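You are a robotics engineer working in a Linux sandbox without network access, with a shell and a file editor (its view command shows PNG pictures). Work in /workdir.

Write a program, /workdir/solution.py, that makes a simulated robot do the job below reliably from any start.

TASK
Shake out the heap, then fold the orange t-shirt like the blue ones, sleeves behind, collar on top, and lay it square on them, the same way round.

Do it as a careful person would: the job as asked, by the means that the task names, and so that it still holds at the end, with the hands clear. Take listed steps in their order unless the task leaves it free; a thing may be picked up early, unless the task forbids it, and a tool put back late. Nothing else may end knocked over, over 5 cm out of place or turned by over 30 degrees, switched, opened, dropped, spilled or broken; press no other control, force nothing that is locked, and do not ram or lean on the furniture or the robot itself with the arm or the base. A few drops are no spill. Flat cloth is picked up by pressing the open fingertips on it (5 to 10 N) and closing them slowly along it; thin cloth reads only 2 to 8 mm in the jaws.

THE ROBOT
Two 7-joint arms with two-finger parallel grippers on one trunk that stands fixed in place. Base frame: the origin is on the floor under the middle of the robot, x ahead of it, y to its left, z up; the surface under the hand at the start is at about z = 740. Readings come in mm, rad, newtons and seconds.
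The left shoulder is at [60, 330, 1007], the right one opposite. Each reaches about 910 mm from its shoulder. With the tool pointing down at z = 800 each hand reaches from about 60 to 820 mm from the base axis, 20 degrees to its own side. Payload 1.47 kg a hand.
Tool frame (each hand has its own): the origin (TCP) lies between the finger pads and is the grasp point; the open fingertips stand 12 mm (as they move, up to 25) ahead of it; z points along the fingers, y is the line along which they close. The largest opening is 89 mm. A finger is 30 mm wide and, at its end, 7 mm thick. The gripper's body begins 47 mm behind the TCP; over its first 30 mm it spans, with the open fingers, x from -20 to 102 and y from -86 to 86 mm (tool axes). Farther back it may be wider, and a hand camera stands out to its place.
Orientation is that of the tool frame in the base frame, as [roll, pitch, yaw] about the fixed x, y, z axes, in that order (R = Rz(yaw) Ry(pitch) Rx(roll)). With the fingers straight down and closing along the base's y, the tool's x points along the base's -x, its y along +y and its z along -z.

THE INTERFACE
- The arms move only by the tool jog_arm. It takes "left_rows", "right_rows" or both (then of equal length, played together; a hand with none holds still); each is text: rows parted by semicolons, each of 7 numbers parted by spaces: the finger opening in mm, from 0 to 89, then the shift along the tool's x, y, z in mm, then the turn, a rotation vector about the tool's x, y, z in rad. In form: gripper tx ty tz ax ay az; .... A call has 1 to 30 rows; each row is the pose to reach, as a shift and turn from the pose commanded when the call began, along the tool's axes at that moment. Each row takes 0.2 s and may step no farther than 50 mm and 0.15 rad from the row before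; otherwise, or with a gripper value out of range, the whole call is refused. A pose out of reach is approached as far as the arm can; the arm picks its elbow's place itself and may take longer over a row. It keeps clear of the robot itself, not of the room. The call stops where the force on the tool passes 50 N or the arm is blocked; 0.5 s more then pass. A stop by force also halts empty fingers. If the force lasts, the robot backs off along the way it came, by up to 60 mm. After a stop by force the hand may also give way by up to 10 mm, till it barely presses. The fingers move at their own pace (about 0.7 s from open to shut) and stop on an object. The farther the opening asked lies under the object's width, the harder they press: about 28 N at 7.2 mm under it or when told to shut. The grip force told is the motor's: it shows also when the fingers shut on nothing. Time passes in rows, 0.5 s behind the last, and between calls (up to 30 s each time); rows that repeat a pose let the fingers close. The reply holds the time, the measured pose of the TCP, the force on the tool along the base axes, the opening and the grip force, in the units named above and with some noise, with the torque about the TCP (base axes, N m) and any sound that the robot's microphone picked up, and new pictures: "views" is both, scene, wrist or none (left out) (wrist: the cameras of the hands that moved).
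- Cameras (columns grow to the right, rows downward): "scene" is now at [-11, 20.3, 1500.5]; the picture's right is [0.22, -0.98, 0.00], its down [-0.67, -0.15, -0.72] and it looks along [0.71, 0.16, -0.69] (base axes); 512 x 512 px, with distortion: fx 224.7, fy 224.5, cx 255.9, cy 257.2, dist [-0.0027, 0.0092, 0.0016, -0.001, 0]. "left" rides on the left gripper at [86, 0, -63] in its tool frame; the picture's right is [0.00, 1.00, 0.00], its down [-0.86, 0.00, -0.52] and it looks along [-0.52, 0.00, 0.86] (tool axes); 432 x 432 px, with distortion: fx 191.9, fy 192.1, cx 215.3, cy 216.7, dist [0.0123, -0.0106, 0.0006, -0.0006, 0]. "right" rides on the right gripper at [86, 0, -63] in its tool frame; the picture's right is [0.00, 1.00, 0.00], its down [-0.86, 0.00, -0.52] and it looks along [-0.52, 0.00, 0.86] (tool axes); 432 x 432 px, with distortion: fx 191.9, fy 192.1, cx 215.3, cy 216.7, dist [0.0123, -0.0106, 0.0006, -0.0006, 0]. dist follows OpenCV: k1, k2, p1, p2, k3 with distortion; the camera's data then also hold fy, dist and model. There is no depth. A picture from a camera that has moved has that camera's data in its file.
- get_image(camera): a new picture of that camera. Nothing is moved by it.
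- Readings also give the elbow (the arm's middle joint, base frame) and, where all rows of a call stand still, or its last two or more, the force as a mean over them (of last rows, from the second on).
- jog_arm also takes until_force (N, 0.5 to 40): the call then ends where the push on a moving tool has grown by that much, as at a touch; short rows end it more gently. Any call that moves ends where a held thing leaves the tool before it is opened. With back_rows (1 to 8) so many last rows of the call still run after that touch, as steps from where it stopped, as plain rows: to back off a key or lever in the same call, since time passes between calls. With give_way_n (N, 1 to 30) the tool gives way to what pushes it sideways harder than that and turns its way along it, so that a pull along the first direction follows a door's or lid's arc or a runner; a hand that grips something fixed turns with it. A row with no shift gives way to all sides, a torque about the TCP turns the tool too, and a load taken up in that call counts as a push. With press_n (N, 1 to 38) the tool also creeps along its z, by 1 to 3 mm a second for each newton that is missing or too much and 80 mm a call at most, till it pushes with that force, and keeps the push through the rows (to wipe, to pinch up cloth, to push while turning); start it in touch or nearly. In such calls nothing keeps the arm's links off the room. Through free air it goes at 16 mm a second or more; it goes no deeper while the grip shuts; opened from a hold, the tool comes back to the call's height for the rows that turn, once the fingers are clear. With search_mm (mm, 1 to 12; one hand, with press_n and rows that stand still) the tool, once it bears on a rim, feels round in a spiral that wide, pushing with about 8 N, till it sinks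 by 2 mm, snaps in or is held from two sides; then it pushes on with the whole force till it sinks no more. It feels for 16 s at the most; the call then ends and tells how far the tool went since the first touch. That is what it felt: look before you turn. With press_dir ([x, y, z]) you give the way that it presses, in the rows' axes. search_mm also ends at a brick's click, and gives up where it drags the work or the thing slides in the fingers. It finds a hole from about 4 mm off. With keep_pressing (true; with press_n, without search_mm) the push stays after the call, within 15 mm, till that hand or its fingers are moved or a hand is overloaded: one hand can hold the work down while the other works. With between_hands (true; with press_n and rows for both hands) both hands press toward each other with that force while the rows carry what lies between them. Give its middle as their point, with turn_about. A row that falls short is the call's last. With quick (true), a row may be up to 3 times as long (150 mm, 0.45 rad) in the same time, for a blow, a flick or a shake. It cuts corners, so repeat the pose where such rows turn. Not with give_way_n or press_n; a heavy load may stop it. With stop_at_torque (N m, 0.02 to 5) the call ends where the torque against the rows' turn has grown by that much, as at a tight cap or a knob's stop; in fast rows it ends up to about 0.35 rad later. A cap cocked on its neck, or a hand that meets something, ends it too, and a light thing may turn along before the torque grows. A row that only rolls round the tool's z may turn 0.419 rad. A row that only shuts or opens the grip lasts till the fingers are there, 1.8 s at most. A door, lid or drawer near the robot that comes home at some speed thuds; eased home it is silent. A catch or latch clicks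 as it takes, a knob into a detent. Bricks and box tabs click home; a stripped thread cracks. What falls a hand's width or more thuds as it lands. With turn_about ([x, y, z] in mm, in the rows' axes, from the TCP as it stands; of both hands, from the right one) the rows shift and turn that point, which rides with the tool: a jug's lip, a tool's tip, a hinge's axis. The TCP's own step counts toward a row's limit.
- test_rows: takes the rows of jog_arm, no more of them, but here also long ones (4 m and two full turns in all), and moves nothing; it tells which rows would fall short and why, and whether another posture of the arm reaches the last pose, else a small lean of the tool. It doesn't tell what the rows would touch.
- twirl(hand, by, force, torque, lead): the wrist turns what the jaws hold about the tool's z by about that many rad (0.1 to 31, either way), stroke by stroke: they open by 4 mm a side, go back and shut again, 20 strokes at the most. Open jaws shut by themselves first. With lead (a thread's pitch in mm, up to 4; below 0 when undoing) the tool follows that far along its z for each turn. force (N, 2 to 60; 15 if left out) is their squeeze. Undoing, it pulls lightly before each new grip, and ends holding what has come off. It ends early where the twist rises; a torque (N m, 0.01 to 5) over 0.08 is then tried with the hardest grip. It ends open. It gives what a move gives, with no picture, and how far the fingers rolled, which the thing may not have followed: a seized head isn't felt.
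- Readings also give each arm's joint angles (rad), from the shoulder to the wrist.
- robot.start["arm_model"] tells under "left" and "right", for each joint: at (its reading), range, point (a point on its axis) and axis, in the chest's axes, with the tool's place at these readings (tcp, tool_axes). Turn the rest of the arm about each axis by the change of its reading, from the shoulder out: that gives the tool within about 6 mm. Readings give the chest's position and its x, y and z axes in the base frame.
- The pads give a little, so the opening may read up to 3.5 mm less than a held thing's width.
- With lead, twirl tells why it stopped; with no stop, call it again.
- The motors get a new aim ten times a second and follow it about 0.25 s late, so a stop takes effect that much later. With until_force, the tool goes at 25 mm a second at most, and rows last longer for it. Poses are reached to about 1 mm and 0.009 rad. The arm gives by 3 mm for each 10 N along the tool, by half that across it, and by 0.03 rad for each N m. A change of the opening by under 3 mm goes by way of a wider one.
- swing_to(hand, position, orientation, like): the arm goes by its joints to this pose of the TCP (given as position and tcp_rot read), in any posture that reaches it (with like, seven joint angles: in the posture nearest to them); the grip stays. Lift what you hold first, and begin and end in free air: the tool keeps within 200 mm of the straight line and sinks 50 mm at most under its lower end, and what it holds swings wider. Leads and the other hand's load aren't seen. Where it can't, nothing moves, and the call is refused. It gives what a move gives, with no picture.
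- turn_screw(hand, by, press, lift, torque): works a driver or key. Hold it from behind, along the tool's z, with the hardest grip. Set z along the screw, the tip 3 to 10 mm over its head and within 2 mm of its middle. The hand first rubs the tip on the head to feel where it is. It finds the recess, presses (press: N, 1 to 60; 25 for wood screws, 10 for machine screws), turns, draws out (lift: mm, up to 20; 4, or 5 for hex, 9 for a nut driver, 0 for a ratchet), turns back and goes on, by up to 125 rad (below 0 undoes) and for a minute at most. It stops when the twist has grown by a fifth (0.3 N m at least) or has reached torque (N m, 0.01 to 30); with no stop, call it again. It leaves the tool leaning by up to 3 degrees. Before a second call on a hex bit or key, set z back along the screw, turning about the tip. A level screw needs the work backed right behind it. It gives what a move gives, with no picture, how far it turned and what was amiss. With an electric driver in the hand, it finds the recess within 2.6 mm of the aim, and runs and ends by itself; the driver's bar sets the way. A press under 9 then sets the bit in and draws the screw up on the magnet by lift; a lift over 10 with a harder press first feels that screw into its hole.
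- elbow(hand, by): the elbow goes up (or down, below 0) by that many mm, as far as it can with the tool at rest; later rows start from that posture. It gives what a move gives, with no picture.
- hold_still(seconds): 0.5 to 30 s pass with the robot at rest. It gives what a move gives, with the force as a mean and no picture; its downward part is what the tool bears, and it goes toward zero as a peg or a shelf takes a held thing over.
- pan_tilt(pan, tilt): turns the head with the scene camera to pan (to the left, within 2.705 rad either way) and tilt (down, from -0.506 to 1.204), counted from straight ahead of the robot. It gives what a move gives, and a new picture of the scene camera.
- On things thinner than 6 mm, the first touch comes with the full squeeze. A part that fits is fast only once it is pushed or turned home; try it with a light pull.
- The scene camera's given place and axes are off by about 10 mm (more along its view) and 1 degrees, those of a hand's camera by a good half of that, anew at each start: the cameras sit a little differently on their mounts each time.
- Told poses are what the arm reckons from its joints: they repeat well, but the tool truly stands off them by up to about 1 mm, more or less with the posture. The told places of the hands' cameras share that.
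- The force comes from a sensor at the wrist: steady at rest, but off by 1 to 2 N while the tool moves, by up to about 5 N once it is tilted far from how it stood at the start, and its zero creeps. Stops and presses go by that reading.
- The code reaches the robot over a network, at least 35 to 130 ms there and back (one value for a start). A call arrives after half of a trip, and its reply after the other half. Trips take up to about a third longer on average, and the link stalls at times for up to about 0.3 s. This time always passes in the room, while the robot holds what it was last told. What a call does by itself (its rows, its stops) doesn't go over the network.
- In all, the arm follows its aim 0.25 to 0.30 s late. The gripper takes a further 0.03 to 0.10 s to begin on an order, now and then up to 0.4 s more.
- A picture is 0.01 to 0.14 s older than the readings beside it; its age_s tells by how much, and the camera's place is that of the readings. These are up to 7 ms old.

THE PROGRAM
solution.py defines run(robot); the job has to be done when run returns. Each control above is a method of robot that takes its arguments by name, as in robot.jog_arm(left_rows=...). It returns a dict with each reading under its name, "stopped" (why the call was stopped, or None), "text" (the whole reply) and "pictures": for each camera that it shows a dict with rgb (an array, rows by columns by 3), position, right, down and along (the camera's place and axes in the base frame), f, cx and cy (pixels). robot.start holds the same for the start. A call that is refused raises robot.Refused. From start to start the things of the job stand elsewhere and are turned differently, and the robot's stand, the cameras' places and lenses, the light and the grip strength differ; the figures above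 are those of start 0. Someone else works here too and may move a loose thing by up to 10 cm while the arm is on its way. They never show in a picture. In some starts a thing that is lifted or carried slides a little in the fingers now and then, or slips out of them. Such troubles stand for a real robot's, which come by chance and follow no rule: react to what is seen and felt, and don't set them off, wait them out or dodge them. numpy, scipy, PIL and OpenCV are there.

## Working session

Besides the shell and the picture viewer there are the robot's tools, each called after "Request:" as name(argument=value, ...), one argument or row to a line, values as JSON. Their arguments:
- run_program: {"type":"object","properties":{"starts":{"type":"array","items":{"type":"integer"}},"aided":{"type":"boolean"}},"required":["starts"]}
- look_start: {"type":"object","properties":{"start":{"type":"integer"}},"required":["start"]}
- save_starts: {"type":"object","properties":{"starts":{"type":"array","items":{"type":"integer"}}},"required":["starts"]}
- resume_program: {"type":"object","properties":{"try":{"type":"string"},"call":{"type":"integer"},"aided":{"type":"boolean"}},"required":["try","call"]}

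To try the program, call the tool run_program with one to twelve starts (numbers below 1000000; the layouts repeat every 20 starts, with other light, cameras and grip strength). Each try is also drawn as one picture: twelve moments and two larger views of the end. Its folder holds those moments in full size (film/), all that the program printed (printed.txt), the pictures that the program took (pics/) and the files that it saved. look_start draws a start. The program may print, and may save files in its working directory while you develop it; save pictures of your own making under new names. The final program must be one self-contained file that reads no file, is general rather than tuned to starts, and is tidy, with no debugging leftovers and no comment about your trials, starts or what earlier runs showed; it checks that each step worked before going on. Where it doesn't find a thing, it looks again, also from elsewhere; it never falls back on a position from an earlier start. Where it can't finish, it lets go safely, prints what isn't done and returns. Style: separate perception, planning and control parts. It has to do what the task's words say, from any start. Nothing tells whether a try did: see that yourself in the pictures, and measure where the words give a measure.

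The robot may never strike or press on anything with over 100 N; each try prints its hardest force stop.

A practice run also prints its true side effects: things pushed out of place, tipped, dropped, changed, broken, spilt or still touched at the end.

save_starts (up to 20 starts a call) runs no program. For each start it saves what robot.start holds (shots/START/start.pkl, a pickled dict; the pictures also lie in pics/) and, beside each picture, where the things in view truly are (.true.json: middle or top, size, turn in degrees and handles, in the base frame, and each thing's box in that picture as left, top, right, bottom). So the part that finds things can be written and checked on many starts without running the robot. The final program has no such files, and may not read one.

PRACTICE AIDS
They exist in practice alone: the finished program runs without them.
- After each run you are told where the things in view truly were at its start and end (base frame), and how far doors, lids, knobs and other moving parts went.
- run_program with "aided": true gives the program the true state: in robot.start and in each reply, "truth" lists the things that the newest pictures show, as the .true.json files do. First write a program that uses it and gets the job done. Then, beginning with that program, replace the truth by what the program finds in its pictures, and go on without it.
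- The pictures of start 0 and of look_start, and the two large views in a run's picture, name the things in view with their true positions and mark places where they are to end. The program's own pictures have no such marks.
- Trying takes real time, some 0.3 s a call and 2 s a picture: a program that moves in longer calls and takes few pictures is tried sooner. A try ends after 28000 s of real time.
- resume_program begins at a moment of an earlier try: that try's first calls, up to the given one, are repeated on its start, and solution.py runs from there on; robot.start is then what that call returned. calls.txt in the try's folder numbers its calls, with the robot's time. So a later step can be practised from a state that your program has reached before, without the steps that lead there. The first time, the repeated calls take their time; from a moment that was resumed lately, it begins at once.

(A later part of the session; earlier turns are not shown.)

```bash
cd /workdir && wc -l src/*.py && cat src/a_geom.py src/e_control.py
```

```text
   63 src/a_geom.py
  138 src/b_camera.py
  136 src/c_map.py
  140 src/d_lie.py
   85 src/d_pile.py
  161 src/e_control.py
  242 src/f_skills.py
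  131 src/g_plan.py
  317 src/h_task.py
 1413 total
"""Shake out a heaped t-shirt, fold it like the ones on the pile and lay it on them.

Lengths are in mm and angles in rad, in the robot's base frame.  On a shirt, u runs
across it from its middle line and v runs from the top of the neck towards the hem.
"""
from collections import namedtuple

import cv2
import numpy as np
from scipy import ndimage
from scipy.optimize import least_squares, minimize
from scipy.spatial.transform import Rotation, Slerp

HANDS = ('left', 'right')
SIDE = {'left': 1, 'right': -1}
OTHER = {'left': 'right', 'right': 'left'}
TABLE_Z = 740.0


def unit(vector):
    vector = np.asarray(vector, float)
    return vector / max(np.linalg.norm(vector), 1e-9)


def perp(vector):
    return np.array([-vector[1], vector[0]], float)


def heading(vector):
    return np.arctan2(vector[1], vector[0])


def direction(angle):
    return np.array([np.cos(angle), np.sin(angle)])


def wrap(angle):
    return (angle + np.pi) % (2 * np.pi) - np.pi


def distance(a, b):
    return np.linalg.norm(np.asarray(a, float) - b, axis=-1)


def at(xy, z):
    return np.array([xy[0], xy[1], z], float)


class Frame:
    """A shirt's (u, v) axes on the table: where its neck is and which way its hem lies."""

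    def __init__(self, origin, angle):
        self.origin, self.angle = np.asarray(origin, float), angle
        self.v = direction(angle)
        self.u = perp(self.v)

    def world(self, uv):
        return self.origin + np.asarray(uv, float) @ np.array([self.u, self.v])

    def local(self, xy):
        return (np.asarray(xy, float) - self.origin) @ np.array([self.u, self.v]).T


# ---------------------------------------------------------------------------------------
# Control: the arms
# ---------------------------------------------------------------------------------------

TIP = 25.0                      # the shut fingertips stand this far ahead of the TCP
WRIST_TO_TIP = 271.6
SHOULDERS = {hand: np.array([60.0, 330.0 * SIDE[hand], 1007.0]) for hand in HANDS}
DOWNWARD = Rotation.from_matrix(np.diag([-1.0, 1.0, -1.0]))

Goal = namedtuple('Goal', 'tip yaw grip lean', defaults=(None,) * 4)
Goal.__doc__ = """Where the fingertips go; `lean` is the way and angle that they point off straight down.

What is left out stays as it is, but a new place without a lean means an upright hand.
"""


def pointing(lean):
    angle = np.linalg.norm(lean)
    return np.r_[np.asarray(lean) * np.sinc(angle / np.pi), -np.cos(angle)]


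def stretch(hand, tip, axis):
    """How far the arm is stretched with the tool along `axis`, as a share of its reach."""
    wrist = np.asarray(tip) - WRIST_TO_TIP * axis - SHOULDERS[hand]
    along = wrist @ axis
    return np.hypot(np.linalg.norm(wrist - along * axis) - 76, along) / 632


def tool_rotation(hand, state):
    """The tool's turn for (x, y, z, yaw, lean x, lean y), leaning outward as reach needs."""
    wanted = Rotation.from_rotvec([state[5], -state[4], 0]) * Rotation.from_euler('z', state[3]) * DOWNWARD
    axis = wanted.apply([0, 0, 1.0])
    if stretch(hand, state[:3], axis) < 1:
        return wanted
    hinge = at(-perp(unit(state[:2] - SHOULDERS[hand][:2])), 0)
    angles = np.arange(0, 1.7, 0.01)[:, None]
    axes = (axis * np.cos(angles) + np.cross(hinge, axis) * np.sin(angles)
            + hinge * (hinge @ axis) * (1 - np.cos(angles)))
    needs = np.array([stretch(hand, state[:3], leant) for leant in axes])
    least = np.argmax(needs < 1) if needs.min() < 1 else needs.argmin()
    return Rotation.from_rotvec(hinge * angles[least]) * wanted


def lean_of(rotation):
    axis = rotation.apply([0, 0, 1.0])
    return unit(axis[:2]) * np.arccos(np.clip(-axis[2], -1, 1))


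class Arms:
    """Moves both hands along lists of goals and keeps the latest readings."""

    def __init__(self, robot):
        self.robot, self.readings = robot, dict(robot.start)
        self.grip = {hand: round(self.width(hand)) if self.width(hand) > 20 else 0 for hand in HANDS}
        self.state, self.rotation = {}, {}
        for hand in HANDS:
            self.adopt(hand, SIDE[hand] * (self.readings[hand + '_joint angles'][6] + 2.6))

    def width(self, hand):
        return self.readings[hand + '_width']

    def force(self, hand):
        return np.array(self.readings[hand + '_ft_force'])

    def turn(self, hand):
        return Rotation.from_euler('xyz', self.readings[hand + '_tcp_rot'])

    def tip(self, hand):
        return np.array(self.readings[hand + '_position']) + self.turn(hand).apply([0, 0, TIP])

    def adopt(self, hand, yaw_near):
        """Take the measured pose as the commanded one."""
        rotation = self.rotation[hand] = self.turn(hand)
        lean = lean_of(rotation)
        yaw = heading((Rotation.from_rotvec([-lean[1], lean[0], 0]) * rotation).apply([-1.0, 0, 0]))
        self.state[hand] = np.r_[self.tip(hand), yaw_near + wrap(yaw - yaw_near), lean]

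    def aim(self, hand, state, goal):
        """The state that a goal leads to."""
        state = state.copy()
        if goal.tip is not None:
            state[:3], state[4:] = goal.tip, 0
        if goal.yaw is not None:
            state[3] = goal.yaw
        if goal.lean is not None:
            state[4:] = goal.lean
        return state

    def path(self, goals, step, turn):
        """Rows of (state, rotation, grip) for each hand, played together."""
        state, rotation, grip = dict(self.state), dict(self.rotation), dict(self.grip)
        rows = {hand: [] for hand in goals}
        for leg in range(max(map(len, goals.values()))):
            ends, turns, cost = {}, {}, 1e-9
            for hand, way in goals.items():
                goal = way[min(leg, len(way) - 1)]
                ends[hand] = self.aim(hand, state[hand], goal)
                grip[hand] = grip[hand] if goal.grip is None else goal.grip
                length = distance(ends[hand][:3], state[hand][:3])
                keys = Rotation.concatenate([rotation[hand]] + [
                    tool_rotation(hand, between) for between in np.linspace(state[hand], ends[hand], 9)[1:]])
                turns[hand] = Slerp(np.linspace(0, 1, 9), keys)
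                cost = np.maximum(cost, (keys[:-1].inv() * keys[1:]).magnitude() / turn)
                cost = np.maximum(cost, length / 8 / step)
            total = np.r_[0, np.cumsum(cost)]
            count = max(1, int(np.ceil(total[-1] - 1e-4)))
            for share in np.interp(np.arange(1, count + 1) / count * total[-1], total, np.linspace(0, 1, 9)):
                for hand in goals:
                    rotation[hand] = turns[hand](share)
                    rows[hand].append((state[hand] + (ends[hand] - state[hand]) * share, rotation[hand], grip[hand]))
            state = ends
        return rows

    def row_text(self, hand, rows):
        back = self.rotation[hand].inv()
        start = self.state[hand][:3] - self.rotation[hand].apply([0, 0, TIP])
        numbers = [[grip, *back.apply(state[:3] - rotation.apply([0, 0, TIP]) - start),
                    *(back * rotation).as_rotvec()] for state, rotation, grip in rows]
        return '; '.join(' '.join(f'{n:.4f}' for n in row) for row in numbers)

    def is_off(self, hand):
        return (distance(self.state[hand][:3], self.tip(hand)) > 6
                or (self.rotation[hand].inv() * self.turn(hand)).magnitude() > 0.04)

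    def move(self, goals, step=45.0, **options):
        """Follow the goals of each hand at `step` mm a row; tells whether all were reached."""
        if step > 45:
            options['quick'] = True
        rows = self.path(goals, step, 0.36 if step > 45 else 0.125)
        for first in range(0, len(next(iter(rows.values()))), 30):
            part = {hand: way[first:first + 30] for hand, way in rows.items()}
            texts = {hand + '_rows': self.row_text(hand, way) for hand, way in part.items()}
            self.readings.update(self.robot.jog_arm(**texts, **options))
            stopped = self.readings['stopped']
            for hand, way in part.items():
                state, self.rotation[hand], self.grip[hand] = way[-1]
                self.state[hand] = state.copy()
                if 'press_n' in options:
                    give = 0.3 * abs(self.force(hand)[2]) * self.rotation[hand].apply([0, 0, 1.0])
                    self.state[hand][:3] = self.tip(hand) + give
            if not stopped and any(map(self.is_off, part)):
                self.readings.update(self.robot.hold_still(seconds=0.5))
            astray = [hand for hand in part if stopped or self.is_off(hand)]
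            for hand in astray:
                self.adopt(hand, self.state[hand][3])
            if astray:
                return False
        return True

    def swing(self, hand, goal, like):
        """Go by the joints to an upright pose, in the posture nearest to `like`."""
        rotation = Rotation.from_euler('z', goal.yaw) * DOWNWARD
        try:
            self.readings.update(self.robot.swing_to(
                hand=hand, position=(goal.tip - rotation.apply([0, 0, TIP])).tolist(),
                orientation=rotation.as_euler('xyz').tolist(), like=like))
        except self.robot.Refused:
            return
        self.adopt(hand, goal.yaw)
```

```bash
cd /workdir && cat src/f_skills.py
```

```text
# ---------------------------------------------------------------------------------------
# Control: looking, pinching and letting go
# ---------------------------------------------------------------------------------------

EMPTY_JAWS = 0.9
PINCH_FORCE = 7
ELBOW_UP = [-0.2, -0.5, 0.0, 2.2, 0.0, 1.4, -0.2]
Grasp = namedtuple('Grasp', 'edge inward depth thickness yaw dip least', defaults=(18, 3, None, 0.0, EMPTY_JAWS))
Grasp.__doc__ = """A pinch of the last `depth` mm of cloth at `edge`, closing along `inward`.

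The outer finger dips by the angle `dip`, and the shut jaws have to read more than `least`.
"""


class Setback(Exception):
    """A step did not work, and the shirt has to be looked at afresh."""


def shirt_in(view, z=TABLE_Z + 4):
    top = TopView([view], z)
    if top.area < 2000:
        raise Setback('the shirt is not in view')
    return top


def closing_yaw(hand, way):
    """The yaw near the middle of the wrist's range at which the jaws close along `way`."""
    yaw = heading(way) - np.pi / 2
    return yaw + np.pi * np.round((SIDE[hand] * (np.pi + 0.3) - yaw) / np.pi)


def level_lean(hand, tip, closing):
    """The least lean that reaches `tip` and keeps both fingertips at one height."""
    way = perp(closing)
    way *= np.sign(way @ (tip[:2] - SHOULDERS[hand][:2]))
    for angle in np.arange(0, 0.9, 0.02):
        if stretch(hand, tip, pointing(way * angle)) < 0.99:
            return way * angle
    return None


class Hands:
    """The robot's basic skills with cloth."""

    def __init__(self, robot):
        self.robot, self.arms = robot, Arms(robot)
        self.fixes = {name: np.zeros(6) for name in HANDS + ('scene',)}
        self.table, self.pan = None, None

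    def view(self, name):
        return View(name, self.robot.get_image(camera=name)['pictures'][name], self.fixes[name])

    def glance(self, pan=0.0):
        """A view of the table from the head."""
        if pan != self.pan:
            self.robot.pan_tilt(pan=pan, tilt=0.8)
            self.pan = pan
        return self.view('scene')

    def parked(self, hand):
        return Goal((400, 400 * SIDE[hand], 1050), np.pi * SIDE[hand], 40)

    def park(self, *hands):
        """Take hands out of the way, and bring arms that have wandered back to elbow-up."""
        hands = [hand for hand in hands if distance(self.arms.state[hand][:3], self.parked(hand).tip) > 5]
        if hands:
            self.arms.move({hand: [self.parked(hand)] for hand in hands}, step=120)
        for hand in hands:
            if np.abs(np.array(self.arms.readings[hand + '_joint angles']) - ELBOW_UP).max() > 0.7:
                self.arms.swing(hand, self.parked(hand), ELBOW_UP)

    def calibrate(self):
        views = []
        for (x, y, z), yaw, lean in (((430, 350, 1060), 0.5, 0), ((400, 400, 900), 1, 0.1),
                                     ((430, 380, 920), 1.5, 0), ((520, 350, 1060), 1, 0.45)):
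            self.arms.move({hand: [Goal((x, y * SIDE[hand], z), yaw * np.pi * SIDE[hand], 89, (lean, 0))]
                            for hand in HANDS}, step=120)
            views += [self.view(hand) for hand in HANDS]
        self.fixes, self.table = calibrate(views + [self.glance()])

    def look(self, centre, height=480, hand=None):
        """The table round `centre`, seen from `height` above it by a hand's camera."""
        hand = hand or ('left' if centre[1] > -40 else 'right')
        tip = (np.clip(centre[0] - 55 - 0.1 * height, 300, 600), centre[1], TABLE_Z + height - 112)
        self.park(*HANDS)
        self.arms.move({hand: [Goal(tip, np.pi * SIDE[hand], 89, (0.35, 0))]}, step=120)
        return self.view(hand)

    def holds(self, hand, least=EMPTY_JAWS):
        return self.arms.grip[hand] == 0 and least < self.arms.width(hand) < 30

    def carry(self, goals, step=45.0):
        """Move hands that hold the cloth, and make sure that they still do."""
        if not self.arms.move(goals, step) and all(map(self.holds, goals)):
            self.arms.move({hand: way[-1:] for hand, way in goals.items()}, min(step, 45))
        if not all(map(self.holds, goals)):
            raise Setback('the cloth slipped out of the fingers')

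    def pinch(self, grasps):
        """Pinch until each hand has cloth, deeper after a miss; returns the points that are held."""
        held = {}
        for _ in range(3):
            for hand, edge in self.pinch_once(grasps).items():
                if self.holds(hand, grasps[hand].least):
                    held[hand] = edge + grasps[hand].inward * grasps[hand].depth
            grasps = {hand: grasp._replace(depth=grasp.depth + 8) for hand, grasp in grasps.items() if hand not in held}
            if not grasps:
                return held
            self.let_go({hand: -grasp.inward for hand, grasp in grasps.items()})
        raise Setback('the fingers did not get the cloth')

    def pinch_once(self, grasps, floor=TABLE_Z, margin=14):
        """Pinch up the cloth's edge, with the outer finger sweeping in along the bare table."""
        poses = {}
        for hand, grasp in grasps.items():
            lean = level_lean(hand, at(grasp.edge + grasp.inward * 10, floor), grasp.inward)
            if lean is None:
                raise Setback('the cloth is out of reach')
            yaw = closing_yaw(hand, grasp.inward) if grasp.yaw is None else grasp.yaw
            poses[hand] = yaw, lean, grasp.depth + margin + 7

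        def goal(hand, edge, height, shut=0.0):
            grasp, (yaw, lean, opening) = grasps[hand], poses[hand]
            sine = np.sin(np.linalg.norm(lean))
            opening *= 1 - shut
            xy = edge + grasp.inward * (grasp.depth - opening / 2) + unit(lean) * min(25 * sine, 10)
            step = opening / 2 * np.sin(grasp.dip)
            z = floor + 15 * sine + max(step + 1, grasp.thickness - step) + height
            return Goal(at(xy, z), yaw, opening, lean + grasp.inward * grasp.dip)

        if not self.arms.move({hand: [goal(hand, grasp.edge, 56)] for hand, grasp in grasps.items()}, step=100):
            raise Setback('the hand could not get over the cloth')
        edges = {}
        for hand, grasp in grasps.items():
            close_up = TopView([self.view(hand)], floor + grasp.thickness)
            edges[hand] = close_up.edge(grasp.edge, -grasp.inward)
            if edges[hand] is None:
                raise Setback('the cloth is not where it was')
        self.arms.move({hand: [goal(hand, edges[hand], 16), goal(hand, edges[hand], 0)]
                        for hand, grasp in grasps.items()}, step=40)
        strokes = (0, 0, 0.04, 0.28, 0.52, 0.76, 0.92, 1)
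        self.arms.move({hand: [goal(hand, edges[hand], 0, shut) for shut in strokes]
                        for hand, grasp in grasps.items()}, press_n=PINCH_FORCE)
        return edges

    def pinch_from_above(self, hand, xy):
        """Pinch up cloth that lies at an unknown height."""
        yaw = closing_yaw(hand, perp(xy - SHOULDERS[hand][:2]))
        self.arms.move({hand: [Goal(at(xy, TABLE_Z + 125), yaw, 50)]}, step=100)
        self.arms.move({hand: [Goal(at(xy, TABLE_Z))]}, step=6, until_force=4)
        lean = self.arms.state[hand][4:]
        self.arms.move({hand: [Goal(None, None, grip, lean) for grip in (50, 50, 40, 30, 20, 10, 0)]},
                       press_n=PINCH_FORCE)
        if not self.holds(hand):
            raise Setback('the fingers did not get the cloth')

    def push(self, hand, way):
        """Come down beside a thing at the first goal, push it along the others and lift off."""
        def raised(goal, height):
            return goal._replace(tip=goal.tip + [0, 0, height])

        if self.arms.move({hand: [raised(way[0], 150), raised(way[0], 60)]}, step=100):
            self.arms.move({hand: way[:1]}, step=6, until_force=6)
        short = self.arms.state[hand][2] - way[0].tip[2]
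        if short > 9:
            raise Setback('the hand could not get beside the pile')
        self.arms.move({hand: [raised(goal, short + 1) for goal in way[1:]]}, step=12)
        self.arms.move({hand: [raised(way[-1], 150)]})

    def let_go(self, away, opening=22, slide=30):
        """Open a little and draw each hand out level, which strokes the pinched edge flat."""
        goals = {}
        for hand, way in away.items():
            tip, lean = self.arms.state[hand][:3], self.arms.state[hand][4:]
            goals[hand] = [Goal(tip + at(way * along, up), None, opening, lean)
                           for along, up in ((2, 1), (4, 2), (slide / 2, 2), (slide, 3), (slide + 10, 45))]
        self.arms.move(goals, step=45)

    def turn_over(self, moves, rise=0.3, tilt=0.55):
        """Carry pinched edges over in an arc; `moves` has each hand's end point and yaw."""
        goals = {}
        for hand, (end, yaw) in moves.items():
            start = self.arms.state[hand]
            chord = end - start[:3]
            goals[hand] = []
            for angle in np.linspace(0, np.pi, 6)[1:]:
                share = (1 - np.cos(angle)) / 2
                height = rise * np.linalg.norm(chord) * np.sin(angle) + 10 * (share < 1)
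                lean = start[4:] * (1 - share) - unit(chord[:2]) * tilt * share
                goals[hand].append(Goal(start[:3] + chord * share + [0, 0, height],
                                        start[3] + (yaw - start[3]) * share, None, lean))
        self.carry(goals, step=35)

    def open(self, *hands):
        """Let go of whatever is held, and lift the hands off it."""
        goals = {}
        for hand in hands:
            tip, lean = self.arms.state[hand][:3], self.arms.state[hand][4:]
            goals[hand] = [Goal(grip=40)] * 2 + [Goal(at(tip, max(tip[2], TABLE_Z + 160)), lean=lean)]
        if goals:
            self.arms.move(goals, step=60)


class Span:
    """Both hands, holding the cloth between them."""

    def __init__(self, hands):
        self.hands, self.arms = hands, hands.arms
        left, right = (self.arms.state[hand][:3] for hand in HANDS)
        self.middle, self.width = (left + right) / 2, distance(left[:2], right[:2])
        self.angle = heading(left - right) - np.pi / 2
        self.yaws = {hand: self.arms.state[hand][3] - self.angle for hand in HANDS}

    def goals(self, stations):
        """Each station has the (x, y, z) of the middle and the way that the span faces."""
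        return {hand: [Goal(at((x, y) + perp(direction(angle)) * SIDE[hand] * self.width / 2, z),
                            SIDE[hand] * np.clip(SIDE[hand] * (self.yaws[hand] + angle), 0.2, 5.0))
                       for x, y, z, angle in stations] for hand in HANDS}

    def go(self, *stations, step=45.0):
        way = []
        for station in stations:
            legs = int(abs(station[3] - self.angle) / 0.4) + 1
            way += list(np.linspace(np.r_[self.middle, self.angle], station, legs + 1)[1:])
            self.middle, self.angle = np.array(station[:3], float), station[3]
        self.hands.carry(self.goals(way), step)

    def tighten(self, widest, slack):
        """Part the hands until the cloth is taut, then ease it by `slack`; returns the taut width."""
        self.width = widest
        self.arms.move(self.goals([(*self.middle, self.angle)]), step=6, until_force=3)
        taut = distance(*(self.arms.tip(hand) for hand in HANDS))
        self.width = taut - slack
        self.go((*self.middle, self.angle))
        return taut

    def shake(self):
        high = (*self.middle, self.angle)
        low = (*(self.middle + [25, 0, -70]), self.angle)
        self.go(high, low, high, low, high, high, high, step=100)
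```

```bash
cd /workdir && cat src/h_task.py
```

```text
# ---------------------------------------------------------------------------------------
# The job
# ---------------------------------------------------------------------------------------

PATIENCE = 1500                 # seconds after which no new attempt is begun
ATTEMPTS = 12


class Job:
    def __init__(self, robot):
        self.hands = Hands(robot)
        self.arms = self.hands.arms
        self.lane = 100.0           # the shirt is worked on along this y, clear of the pile
        self.heaps = 0
        self.pile_points = None
        self.pile = None            # the pile as last measured
        self.home = None            # the pile's frame before it was turned
        self.on_pile = False

    # -- looking ------------------------------------------------------------------------

    def spot(self, colour):
        """The points of the pile's top shirt, as the head's camera sees them."""
        self.hands.park(*HANDS)
        for pan in (0.0, -0.5, 0.5):
            blob = colour_blob(self.hands.glance(pan), colour, TABLE_Z + 40)[2]
            if blob is not None:
                return MAP_XY[blob]
        raise Setback('the pile is nowhere to be seen')

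    def measure_pile(self, colour):
        for height in (440, 520):
            middle = self.spot(colour).mean(0)
            pile = find_pile([self.hands.look(middle + [0, aside], height, 'right') for aside in (-90, 90)], colour)
            if pile:
                return pile
        raise Setback('no folded shirt shows on the pile')

    def survey(self, z=TABLE_Z + 4):
        """Find the shirt with the head's camera, then look at it from above."""
        self.hands.park(*HANDS)
        for pan in (0.0, -0.5, 0.5):
            scene = self.hands.glance(pan)
            top = TopView([scene], z)
            if top.area > 8000:
                top = TopView([self.hands.look((top.points.min(0) + top.points.max(0)) / 2), scene], z)
                if top.area > 8000:
                    return top
        raise Setback('the shirt is nowhere to be seen')

    def can_pinch(self, hand, grasp):
        return can_pinch(hand, grasp, self.hands.table, self.pile_points)

    # -- shaking out --------------------------------------------------------------------

    def shake_and_trail(self, hand, low):
        """Shake the shirt by one point, then draw it out to the left with its lowest point trailing."""
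        high = Goal((500, 0, TABLE_Z + 630), SIDE[hand] * np.pi)
        tip = self.arms.state[hand][:3]
        self.hands.carry({hand: [Goal(tip + [0, 0, 130]), high]}, step=80)
        dip = Goal(np.add(high.tip, [0, 0, -95]))
        self.hands.carry({hand: [dip, high, dip, high, dip] + [high] * 4}, step=100)
        self.hands.carry({hand: [Goal((500, 610 - low, TABLE_Z + low))]})

    def pinch_trailing_end(self, hand):
        rightward = np.array([0, -1.0])
        rough = shirt_in(self.hands.glance()).extreme(rightward)
        self.arms.move({hand: [Goal(at(rough - [40, 20], TABLE_Z + 190), SIDE[hand] * np.pi, 60, (0.25, 0))]},
                       step=120)
        top = shirt_in(self.hands.view(hand))
        grasp = tip_grasp(top, top.extreme(rightward, rough, 120))
        if not self.can_pinch(hand, grasp):
            raise Setback('the end of the shirt is out of reach')
        self.hands.pinch({hand: grasp})

    def hang_heap(self, top):
        """Go from lowest point to lowest point, to two corners that are far apart."""
        hand, grasp = plan_heap_grasp(top, self.can_pinch, self.heaps)
        self.heaps += 1
        self.hands.pinch({hand: grasp})
        self.shake_and_trail(hand, 200 if hand == 'left' else 330)
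        self.hands.open(*HANDS)
        self.hands.park(*HANDS)
        self.pinch_trailing_end('left')
        self.shake_and_trail('left', 250)
        self.pinch_trailing_end('right')
        span = Span(self.hands)
        span.width = 380
        span.go((470, self.lane + 40, 1150, 0), step=60)

    def hang_by_cuffs(self, grasps):
        self.hands.pinch(grasps)
        span = Span(self.hands)
        span.width = min(span.width - 30, 410)
        span.go((*span.middle[:2], TABLE_Z + 120, span.angle), (470, self.lane + 40, 1190, 0), step=60)

    def hang_by_hem(self, grasps):
        """Lift the shirt by two corners; tells whether they are as far apart as those of a hem."""
        self.hands.pinch(grasps)
        span = Span(self.hands)
        span.width = min(span.width, 300) - 10
        span.go((*span.middle[:2], TABLE_Z + 200, span.angle), (500, self.lane, 1260, 0), step=60)
        return 305 < span.tighten(430, 45) < 395

    def shake_and_lay(self):
        span = Span(self.hands)
        span.tighten(580, 15)
        span.shake()
        y, end = self.lane + 40, np.interp(span.width, [500, 550], [750, 700])
        span.go((295, y, 1160, 0), (295, y, 1160, 0), (end - 90, y, 795, 0), (end, y, 780, 0))
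        self.hands.open(*HANDS)

    def change_hands(self, span):
        """Put the hem down pointing to the right, and take each corner with the other hand."""
        quarter = np.pi / 2
        span.go((545, 160, 1230, quarter), (545, 160, TABLE_Z + 235, quarter), (545, -40, TABLE_Z + 22, quarter))
        corners = [self.arms.state[hand][:2].copy() for hand in HANDS]
        self.hands.let_go({hand: np.array([0, -1.0]) for hand in HANDS})
        self.hands.open(*HANDS)
        top = shirt_in(self.hands.look((545, 0), 400))
        corners = [top.extreme(np.array([way, -1.0]), corner) for way, corner in zip((-1, 1), corners)]
        self.hands.park(*HANDS)
        return self.hang_by_hem(plan_hem_grasps(top, corners, -quarter, (np.pi, -np.pi)))

    def lay_face_down(self):
        """Lay the shirt out by its hem, which stays in the hands; returns its frame, or None."""
        hem, face_up, misfits = np.array([840, self.lane]), None, 0
        for _ in range(5):
            span = Span(self.hands)
            span.width = min(span.width, HEM_SPAN)
            span.shake()
            if face_up is None:
                face_up = shows_print(TopView([self.hands.glance()], TABLE_Z + 150))
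            if face_up:
                face_up = False
                if self.change_hands(span):
                    continue
                return None
            span.go(*[(350, self.lane, 1260, 0)] * 2)
            span.go((390, self.lane, 1200, 0), (770, self.lane, 830, 0), (*hem, 800, 0), step=110)
            top = shirt_in(self.hands.glance())
            (frame, fit), face_up = find_laid_out(top, hem), shows_print(top)
            if fit > 0.88 and shoulder_drop(top, frame) < 50 and not face_up:
                return frame
            span.go((600, self.lane, 1050, 0), (500, self.lane, 1260, 0), step=60)
            misfits += fit < 0.85
            if misfits == 2:
                break
        return None

    def spread(self):
        """Lift and lay the shirt by ever better corners, until it can be laid out by its hem."""
        kind = None
        for _ in range(6):
            top = self.survey()
            lies = [lie for lie in recognise(top) if lie.kind != kind]
            kind, grasps = plan_lift(top, lies, self.can_pinch)
            self.hands.park(*HANDS)
            if kind is None:
                self.hang_heap(top)
            elif kind == 'cuffs':
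                self.hang_by_cuffs(grasps)
            elif self.hang_by_hem(grasps) and (frame := self.lay_face_down()):
                return frame
            self.shake_and_lay()
        raise Setback('the shirt does not shake out')

    # -- folding ------------------------------------------------------------------------

    def look_at_folds(self, frame, hand=None, z=TABLE_Z + 4):
        return shirt_in(self.hands.look(frame.world((0, 120)), 380, hand), z)

    def fold_in_half(self, frame):
        half = Span(self.hands).width / 2
        self.hands.turn_over({hand: (at(frame.world((SIDE[hand] * half, 20)), TABLE_Z + 18),
                                     self.arms.state[hand][3] + frame.angle) for hand in HANDS}, tilt=0.24)
        self.hands.let_go({hand: -frame.v for hand in HANDS}, opening=18)
        self.hands.open(*HANDS)
        top = self.look_at_folds(frame)
        frame, length = find_half_folded(top, frame)
        if abs(length - HEM[1] / 2) > 22:
            raise Setback('the fold in half is askew')
        return frame, top

    def fold_side(self, hand, frame, top):
        side = SIDE[hand]
        grasp = plan_side_grasp(top, frame, side)
        self.hands.park(OTHER[hand])
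        held = frame.local(self.hands.pinch({hand: grasp})[hand])
        end = at(frame.world((2 * side * CREASE - held[0], held[1])), TABLE_Z + 28)
        self.hands.turn_over({hand: (end, self.arms.state[hand][3])}, rise=0.35, tilt=0.5)
        self.hands.let_go({hand: grasp.inward}, opening=18)
        self.hands.open(hand)

    def fold(self, frame):
        frame, top = self.fold_in_half(frame)
        self.fold_side('left', frame, top)
        self.fold_side('right', frame, self.look_at_folds(frame, 'right'))
        return frame

    # -- stacking -----------------------------------------------------------------------

    def turn_pile(self, target):
        self.hands.park('left')
        self.hands.push('right', plan_push(self.pile, target))
        self.pile = self.pile._replace(frame=target)

    def bring_pile_within_reach(self):
        for _ in range(3):
            self.pile = self.measure_pile(is_blue)
            target = plan_pile_turn(self.pile)
            if target is None:
                return
            self.home = self.home or self.pile.frame
            self.turn_pile(target)
        raise Setback('the pile is out of reach')

    def turn_pile_back(self):
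        for _ in range(3):
            if self.home is None or abs(wrap(self.home.angle - self.pile.frame.angle)) < 0.17:
                return
            self.turn_pile(self.home)
            self.pile = self.pile._replace(frame=self.measure_pile(is_orange if self.on_pile else is_blue).frame)
        raise Setback('the pile does not turn')

    def pick_up(self, top, packet):
        """Hang the packet by both ends of its fold; returns how far apart the hands hold it."""
        grasps = plan_packet_grasps(top, packet)
        left, right = (grasps[hand].edge for hand in HANDS)
        fold, apart = Frame((left + right) / 2, packet.frame.angle), distance(left, right)
        self.hands.park(*HANDS)
        self.hands.pinch({'right': grasps['right']})
        self.hands.carry({'right': [Goal(self.arms.state['right'][:3] + [0, 0, 6], lean=fold.u * 0.45)]})
        self.arms.move({'left': [Goal(at(left + fold.u * 70, 900), grasps['left'].yaw, 50)]}, step=120)
        self.hands.pinch({'left': grasps['left']})
        held = packet.length - PACKET_GRIP
        self.hands.carry(plan_packet_way(fold, apart, [
            (-PACKET_GRIP - back, TABLE_Z + up, 0) for back, up in ((10, 40), (90, 150), (170, held), (190, held + 75))]),
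            step=35)
        return apart

    def lay_on_pile(self, packet, apart):
        """Lay the hanging packet on the pile, collar first, which turns it face up."""
        def way(*stations):
            return plan_packet_way(self.pile.frame, apart, [(v, self.pile.top + up, lean) for v, up, lean in stations])

        half, hang = packet.length / 2, packet.length - 4
        self.on_pile = True
        self.hands.carry(way((half + 15, hang + 30, 0), (half + OVERSHOOT, hang + 25, 0),
                             (half + OVERSHOOT, hang - 30, 0)), step=30)
        self.hands.carry(way((half - 30, hang - 45, 0), (half - 0.5 * hang, 0.58 * hang, 0),
                             (62 - half, 45, 0.2), (37 - half, 24, 0.28)), step=25)
        self.hands.let_go({hand: -self.pile.frame.v for hand in HANDS}, opening=30, slide=40)
        self.hands.open(*HANDS)

    def stack(self, frame):
        self.bring_pile_within_reach()
        top = self.look_at_folds(frame, z=TABLE_Z + 12)
        packet = find_packet(top, frame.angle)
        if max(abs(packet.width - self.pile.width), abs(packet.length - self.pile.length)) > 35 or packet.fill < 0.88:
            raise Setback('the folds are askew')
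        self.lay_on_pile(packet, self.pick_up(top, packet))
        fault = find_fault(self.measure_pile(is_orange), self.pile)
        if fault:
            raise Setback(f'the shirt {fault}')
        if has_moved(self.pile, self.hands.look(self.pile.frame.origin, 440, 'right')):
            raise Setback('the pile has moved from under the shirt')

    # -- beginning and ending an attempt ------------------------------------------------

    def put_down(self):
        """Lower whatever is still held onto the table, and let go of it."""
        held = [hand for hand in HANDS if self.hands.holds(hand) and self.arms.tip(hand)[2] > TABLE_Z + 130]
        free = [hand for hand in HANDS if hand not in held]
        self.hands.open(*free)
        if held:
            self.hands.park(*free)
            shift = (550, self.lane) - np.mean([self.arms.state[hand][:2] for hand in held], 0)
            self.arms.move({hand: [Goal(at(self.arms.state[hand][:2] + shift, z))
                                   for z in (self.arms.state[hand][2], TABLE_Z + 100)] for hand in held})
            self.hands.open(*held)

    def fetch_from_pile(self):
        middle = self.survey(self.pile.top).deepest()
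        hand = 'left' if middle[1] > 0 else 'right'
        self.hands.park(OTHER[hand])
        self.hands.pinch_from_above(hand, middle)
        self.hands.carry({hand: [Goal(at(middle, TABLE_Z + 550))]})
        self.put_down()
        self.on_pile = False

    def attempt(self):
        if self.hands.table is None:
            self.hands.calibrate()
        if self.on_pile:
            self.fetch_from_pile()
        self.pile_points = self.spot(is_blue)
        self.lane = max(100.0, self.pile_points[:, 1].max() + 300)
        self.stack(self.fold(self.spread()))

    def succeeds(self, step):
        try:
            step()
        except (Setback, self.hands.robot.Refused, ValueError) as setback:
            print(f'Setback: {setback}.')
            self.put_down()
            return False
        return True


def run(robot):
    job = Job(robot)
    if not any(job.succeeds(job.attempt) for _ in range(ATTEMPTS) if job.arms.readings['time_s'] < PATIENCE):
        print('Not done: the orange t-shirt does not lie neatly folded on the pile.')
    if not job.succeeds(job.turn_pile_back):
        print('Not done: the pile may not be turned back to how it stood.')
    job.hands.park(*HANDS)
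```

```bash
cd /workdir && cat src/g_plan.py src/d_pile.py src/d_lie.py
```

```text
# ---------------------------------------------------------------------------------------
# Planning
# ---------------------------------------------------------------------------------------

HEM_GRIP = 16                   # a hem is held this far in from its corners
HEM_SPAN = 315
CREASE = 94                     # the sides are turned over about this line
PACKET_INSET = 28               # the folded shirt is held this far in from the ends of its fold
PACKET_GRIP = 34                # so much of that fold goes into the jaws
PACKET_YAW = {'left': 0.5 * np.pi, 'right': -1.5 * np.pi}
OVERSHOOT = 55                  # the hanging shirt is carried this far past the pile's collar
REACH = 900                     # from a shoulder to the fingertips
PUSH_AT = 50                    # pushed on its side this far from its middle towards the collar,
PIVOT = 155                     # the pile turns about a point this far from it the other way
TAPER = 0.07                    # the pile's sides close in towards its collar


def yaw_near(way, wanted):
    """The yaw nearest to `wanted` at which the jaws close along `way`."""
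    yaw = heading(way) - np.pi / 2
    return yaw + np.pi * np.round((wanted - yaw) / np.pi)


def tip_grasp(top, tip, depth=22):
    """A pinch at a point that stands out from the cloth."""
    inward = unit(top.points[distance(top.points, tip) < 55].mean(0) - tip)
    return Grasp(tip, inward, depth, 5)


def can_pinch(hand, grasp, table, pile_points):
    x, y = grasp.edge - grasp.inward * 25
    return (table[0] + 5 < x and table[2] < y < table[3] and distance(pile_points, (x, y)).min() > 35
            and level_lean(hand, at(grasp.edge, TABLE_Z), grasp.inward) is not None)


def plan_heap_grasp(top, can_pinch, skip):
    """The hand and pinch for the heap's most outstanding tip, passing over `skip` of them."""
    tips = top.outline[np.argsort(-distance(top.outline, top.points.mean(0)))]
    choices = []
    while len(tips):
        grasp = tip_grasp(top, tips[0])
        choices += [(hand, grasp) for hand in HANDS if can_pinch(hand, grasp)][:1]
        tips = tips[distance(tips, tips[0]) > 50]
    if not choices:
        raise Setback('the shirt is out of reach')
    return choices[skip % len(choices)]


def left_first(points, facing=0.0):
    return sorted(points, key=lambda point: -point @ perp(direction(facing)))


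def plan_cuff_grasps(top, cuffs):
    return {hand: tip_grasp(top, cuff) for hand, cuff in zip(HANDS, left_first(cuffs))}


def plan_hem_grasps(top, corners, facing=0.0, yaws=(0.5 * np.pi, -1.2 * np.pi)):
    """Pinches just inside both corners of the hem, for a span that faces that way."""
    left, right = left_first(corners, facing)
    along = unit(left - right)
    inward = perp(along) * np.sign(perp(along) @ (top.points.mean(0) - left))
    return {hand: Grasp(corner - SIDE[hand] * along * HEM_GRIP, inward, yaw=yaw_near(inward, yaw))
            for hand, corner, yaw in zip(HANDS, (left, right), yaws)}


def plan_lift(top, lies, can_pinch):
    """The kind of the first pair of corners that both hands can pinch, and those pinches."""
    for kind, corners in lies:
        grasps = {'hem': plan_hem_grasps, 'cuffs': plan_cuff_grasps}[kind](top, corners)
        if all(can_pinch(hand, grasp) for hand, grasp in grasps.items()):
            return kind, grasps
    return None, None


def plan_side_grasp(top, frame, side):
    """The pinch on a sleeve that takes the whole side of the half-folded shirt with it."""
    edge = top.edge(frame.world((side * 200, 120)), side * frame.u, span=90)
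    if edge is None:
        raise Setback('a side of the shirt is not where it should be')
    return Grasp(edge, -side * frame.u, 22, 4)


def plan_packet_grasps(top, packet):
    """Pinches through all layers at both ends of the packet's fold."""
    frame = packet.frame
    u, v = frame.local(top.points).T
    right, left = np.percentile(u[v > packet.length - 50], [0.5, 99.5])
    return {hand: Grasp(frame.world((end - SIDE[hand] * PACKET_INSET, packet.length)), -frame.v, PACKET_GRIP,
                        thickness=8, yaw=PACKET_YAW[hand] + frame.angle, dip=0.34, least=3.5)
            for hand, end in zip(HANDS, (left, right))}


def plan_packet_way(frame, apart, stations):
    """Goals for the hands that hold the packet's fold; each station has v, z and a lean along v."""
    return {hand: [Goal(at(frame.world((SIDE[hand] * apart / 2, v)), z), PACKET_YAW[hand] + frame.angle, None,
                        frame.v * lean - frame.u * SIDE[hand] * 0.25)
                   for v, z, lean in stations] for hand in HANDS}


def turned(frame, angle):
    """Where the pile's frame gets to when it is pushed round by an angle."""
    return Frame(frame.world((0, -PIVOT)) + direction(frame.angle + angle) * PIVOT, frame.angle + angle)


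def plan_pile_turn(pile):
    """The frame to which the pile has to turn for the left hand to reach over its collar, or None."""
    def need(frame):
        over = frame.world((pile.width / 2 - PACKET_INSET, pile.length / 2 + OVERSHOOT))
        return distance(at(over, pile.top + pile.length - 15), SHOULDERS['left'])

    if need(pile.frame) < REACH:
        return None
    frames = [turned(pile.frame, angle) for angle in np.arange(0.1, 1.0, 0.02)]
    return next((frame for frame in frames if need(frame) < REACH - 15), frames[-1])


def plan_push(pile, target):
    """The way of the right hand's open fingers that pushes the pile round into the `target` frame."""
    angle = wrap(target.angle - pile.frame.angle)
    side = -np.sign(angle)
    drift = target.origin - turned(pile.frame, angle).origin
    way = []
    for share, gap in [(0, 19)] + [(share, 0) for share in np.linspace(0, 1, 5)] + [(1, 19)]:
        frame = turned(pile.frame, share * angle)
        xy = frame.world((side * (pile.width / 2 + 15 + gap), PUSH_AT)) + share * drift
        yaw, lean = frame.angle - side * TAPER - np.pi / 2, -frame.u * (0.3 if side > 0 else 0)
        tilt = tool_rotation('right', np.r_[xy, TABLE_Z, yaw, lean]).as_matrix()[2, :2]
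        way.append(Goal(at(xy, TABLE_Z - 4 + abs(tilt) @ [15, 40]), yaw, 65, lean))
    return way


Pile = namedtuple('Pile', 'frame width length top print outline')
Pile.__doc__ = """The top shirt of the pile: `frame` is at its middle, with v towards its collar.

`top` is the height of its print; the print's middle and the outline are given in that frame.
"""


def colour_blob(view, colour, z):
    """The picture laid on the plane z, the cells seen there, and the shirt of that colour or None."""
    rgb, seen = rectify(view, z)
    mask = colour(rgb) & seen
    blob = ndimage.binary_dilation(largest_blob(ndimage.binary_opening(mask, iterations=2)), iterations=6, mask=mask)
    return rgb, seen, blob if blob.sum() * CELL ** 2 > 15000 else None


def pile_masks(view, colour, z):
    """A folded shirt and the frame of its print, or None if they are not wholly in view."""
    rgb, seen, blob = colour_blob(view, colour, z)
    if blob is None:
        return None
    hull = draw([cv2.convexHull(MAP_XY[blob].astype(np.float32))[:, 0]])
    paleness = channels(rgb).min(0)
    white = hull & (paleness > (np.median(paleness[blob]) + np.percentile(paleness[hull], 97)) / 2)
    shirt = ndimage.binary_fill_holes(ndimage.binary_closing(blob | white, iterations=2))
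    patch = largest_blob(ndimage.binary_opening(ndimage.binary_fill_holes(white), iterations=6))
    if not patch.any() or not seen[ndimage.binary_dilation(shirt, iterations=3)].all():
        return None
    return shirt, patch


def find_pile(views, colour):
    """The pile's top shirt from two views, whose parallax gives its height; None if it is hidden."""
    level = TABLE_Z + 55
    masks = [pile_masks(view, colour, level) for view in views]
    if None in masks:
        return None
    spots = [MAP_XY[patch].mean(0) for _, patch in masks]
    slopes = [(view.position[:2] - spot) / (view.position[2] - level) for view, spot in zip(views, spots)]
    closing = slopes[0] - slopes[1]
    top = level + (spots[1] - spots[0]) @ closing / (closing @ closing)
    masks = [pile_masks(view, colour, top - 14) for view in views]
    if None in masks:
        return None
    shirt, patch = masks[0][0] & masks[1][0], MAP_XY[masks[0][1] | masks[1][1]]
    if not shirt.any():
        return None
    up = np.linalg.eigh(np.cov(patch.T))[1][:, 0]
    up *= np.sign(up @ (MAP_XY[shirt].mean(0) - patch.mean(0)))
    middle, angle, size = bounding_box(MAP_XY[shirt], heading(up))
    frame = Frame(middle, angle)
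    return Pile(frame, *size, top, frame.local(patch.mean(0)), frame.local(outline(shirt)))


def bulge(shirt):
    """How far anything stands out from the two sides and the fold of a folded shirt."""
    u, v = shirt.outline.T
    sides = abs(v + 20) < 0.35 * shirt.length
    edges = ((u, sides & (u > 0)), (-u, sides & (u < 0)), (-v, (abs(u) < 0.4 * shirt.width) & (v < 0)))
    return max(out.max() - np.median(out[edge]) if edge.any() else np.inf for out, edge in edges)


def find_fault(shirt, pile):
    """What keeps the shirt that was laid on the pile from being neat, or None."""
    size, wanted = np.array([shirt.width, shirt.length]), np.array([pile.width, pile.length])
    border = pile.frame.local(shirt.frame.world(shirt.outline))
    faults = {
        'is not of the size of the blue ones': abs(size - wanted).max() > 21,
        'is not square on the pile': (abs(np.r_[border.min(0) + wanted / 2, border.max(0) - wanted / 2]).max() > 21
                                      or abs(wrap(shirt.frame.angle - pile.frame.angle)) > 0.12),
        'is not a rectangle': cv2.contourArea(shirt.outline.astype(np.float32)) < 0.86 * size.prod(),
        'has something sticking out': bulge(shirt) > 14,
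        'does not show its collar in the middle': distance(shirt.print - (0, shirt.length / 2),
                                                           pile.print - (0, pile.length / 2)) > 20,
        'is not smooth': shirt.top - pile.top > 48}
    return next((fault for fault, found in faults.items() if found), None)


def has_moved(pile, view):
    """Whether blue cloth shows outside the place where the pile was."""
    rgb, seen = rectify(view, pile.top - 14)
    blue = abs(pile.frame.local(MAP_XY[ndimage.binary_opening(is_blue(rgb) & seen)]))
    beyond = (blue - [pile.width / 2, pile.length / 2]).max(1)
    return np.count_nonzero((beyond > 15) & (beyond < 110)) * CELL ** 2 > 800


Lie = namedtuple('Lie', 'kind corners')
Lie.__doc__ = "Two free corners of the shirt, of the kind 'hem' or 'cuffs'."


def fold_along(a, b, stays):
    """The shirt's outline when folded along a-b, with the side of the point `stays` left in place."""
    normal = unit(perp(b - a))
    normal *= np.sign((stays - a) @ normal)
    sheet = Frame((400, 0), 0)
    cells = sheet.local(MAP_XY[draw([sheet.world(SHIRT)])])
    cells -= 2 * np.minimum((cells - a) @ normal, 0)[:, None] * normal
    mask = np.zeros(MAP_SHAPE, bool)
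    mask[tuple(np.round((sheet.world(cells) - MAP_ORIGIN) / CELL).astype(int).T)] = True
    border = sheet.local(outline(ndimage.binary_closing(mask, iterations=2)))
    return cv2.approxPolyDP(border.astype(np.float32), 3, True)[:, 0].astype(float)


def patterns():
    """The outlines that the shirt takes when laid down from two of its corners.

    Each comes with the corners to go on by, and with whether the body lies plain in it.
    """
    flip = np.array([-1.0, 1.0])
    hem, cuffs = Lie('hem', np.array([HEM, HEM * flip])), Lie('cuffs', np.array([CUFF_TOP, CUFF_TOP * flip]))
    yield SHIRT, hem, True
    for held, other, stays, lie in (
            (CUFF_TOP, CUFF_TOP, HEM, hem), (CUFF_LOW, CUFF_LOW, HEM, hem),
            (CUFF_TOP, CUFF_LOW, HEM, hem), (CUFF_TOP, SHOULDER, HEM, hem),
            (HEM, NECK, HEM * flip, hem), (HEM, SHOULDER, HEM * flip, hem),
            (HEM, CUFF_TOP, CUFF_TOP, cuffs)):
        shape = fold_along(np.array(held, float), other * flip, stays)
        yield shape, lie, stays is HEM
        if held != other:
            yield shape * flip, lie, stays is HEM


def evenly(curve, step=4.0):
    """Points at even steps along a curve, as complex numbers."""
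    length = np.r_[0, np.cumsum(distance(curve[1:], curve[:-1]))]
    return np.interp(np.linspace(0, length[-1], round(length[-1] / step) + 1), length, curve @ [1, 1j])


def ripples(curves):
    """How far the points of each curve lie to its side, with its overall bend played down."""
    chords = curves[:, -1:] - curves[:, :1]
    aside = np.imag((curves - curves[:, :1]) * np.conj(chords)) / np.maximum(abs(chords), 1)
    bends = np.vander(np.linspace(-1, 1, curves.shape[1]), 4)
    return aside - 0.8 * aside @ (bends @ np.linalg.pinv(bends))


def find_cuffs(top):
    """The sleeves' tips, found along the outline from the notch of the neck; None without one."""
    border = ndimage.gaussian_filter1d(top.outline, 1.5, axis=0, mode='wrap')
    border = evenly(np.vstack([border, border[:1]]))[:-1]
    if np.imag(np.conj(border) * np.roll(border, -1)).sum() < 0:
        border = border[::-1]
    notch = evenly(np.vstack([NECKLINE[::-1] * [-1, 1], NECKLINE]))
    stretches = np.array([np.roll(border, len(notch) // 2 - i)[:len(notch)] for i in range(len(border))])
    misfit = np.std(ripples(stretches) - ripples(notch[None]), axis=1)
    if misfit.min() > 1.8:
        return None
    border = np.roll(border, -misfit.argmin())
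    chords = np.roll(border, -12) - np.roll(border, 12)
    bulge = -np.imag((border - np.roll(border, 12)) * np.conj(chords)) / np.maximum(abs(chords), 1)
    tips = [border[steps[bulge[steps].argmax()]] for steps in (np.arange(45, 85), -np.arange(45, 85))]
    return [np.array([tip.real, tip.imag]) for tip in tips]


def recognise(top):
    """Pairs of corners to lift the shirt by, the surest first; a mere heap has none."""
    if top.area < 0.45 * SHIRT_AREA:
        return []
    fits = [(*fit_outline(top.cloth, shape, np.arange(0, 2 * np.pi, 0.25)), lie, plain)
            for shape, lie, plain in patterns()]
    frame, score, (kind, corners), plain = max(fits, key=lambda fit: fit[1])
    outward = {'hem': (1, 1), 'cuffs': (1, -0.3)}[kind]
    fitted = Lie(kind, [top.extreme(frame.u * outward[0] * np.sign(corner[0]) + frame.v * outward[1],
                                    frame.world(corner)) for corner in corners])
    cuffs = find_cuffs(top)
    lies = [Lie('cuffs', cuffs)] if cuffs else []
    if score > 0.75:
        lies.insert(0 if plain and score > 0.85 else 1, fitted)
    return lies


def shows_print(top):
    return np.count_nonzero(top.print) * CELL ** 2 > 700


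def find_neck(top, frame):
    """The point between both tips of the collar, which are sought near where `frame` has them."""
    return np.mean([top.extreme(0.1 * side * frame.u - frame.v, frame.world((side * NECK[0], 0)), 35)
                    for side in (1, -1)], 0)


def shoulder_drop(top, frame):
    """How far below the neck the cloth begins on the lower of the two shoulders."""
    u, v = frame.local(top.points).T
    return max(v[abs(u - shoulder) < 5].min(initial=1000) for shoulder in (-115, 115))


def find_laid_out(top, hem):
    """The frame of the shirt that trails from the middle of its raised hem, and how well it fits."""
    frame, score = fit_outline(top.cloth, SHIRT, [0], MAP_XY[..., 0] < hem[0] - 120)
    neck = find_neck(top, frame)
    return Frame(neck, heading(hem - neck)), score


def find_half_folded(top, frame):
    """The frame of the shirt that is folded in half, square to its fold, and its length."""
    border = frame.local(top.outline)
    fold = border[(abs(border[:, 0]) < 130) & (border[:, 1] > 170)]
    if len(fold) < 50:
        return frame, 0
    frame = Frame(frame.origin, frame.angle - np.arctan(np.polyfit(*fold.T, 1)[0]))
    u, v = frame.local(top.points).T
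    neck, end = np.percentile(v[abs(u) < 100], [0.1, 99.5])
    middle = np.percentile(u[v > end - 40], [0.5, 99.5]).mean()
    return Frame(frame.world((middle, neck)), frame.angle), end - neck


Packet = namedtuple('Packet', 'frame width length fill')
Packet.__doc__ = 'A folded shirt: `frame` is at the middle of its collar edge, with v towards its fold.'


def bounding_box(points, angle):
    """The middle, angle and size of the tightest rectangle whose v axis is near `angle`."""
    def extent(turn, spare):
        return np.percentile(Frame((0, 0), turn).local(points), [spare, 100 - spare], axis=0)

    angle = min(angle + np.arange(-0.3, 0.3, 0.01), key=lambda turn: np.diff(extent(turn, 1), axis=0).prod())
    low, high = extent(angle, 0.05)
    return Frame((0, 0), angle).world((low + high) / 2), angle, high - low + CELL


def find_packet(top, angle):
    middle, angle, (width, length) = bounding_box(top.points, angle)
    return Packet(Frame(middle - direction(angle) * length / 2, angle), width, length, top.area / (width * length))
```

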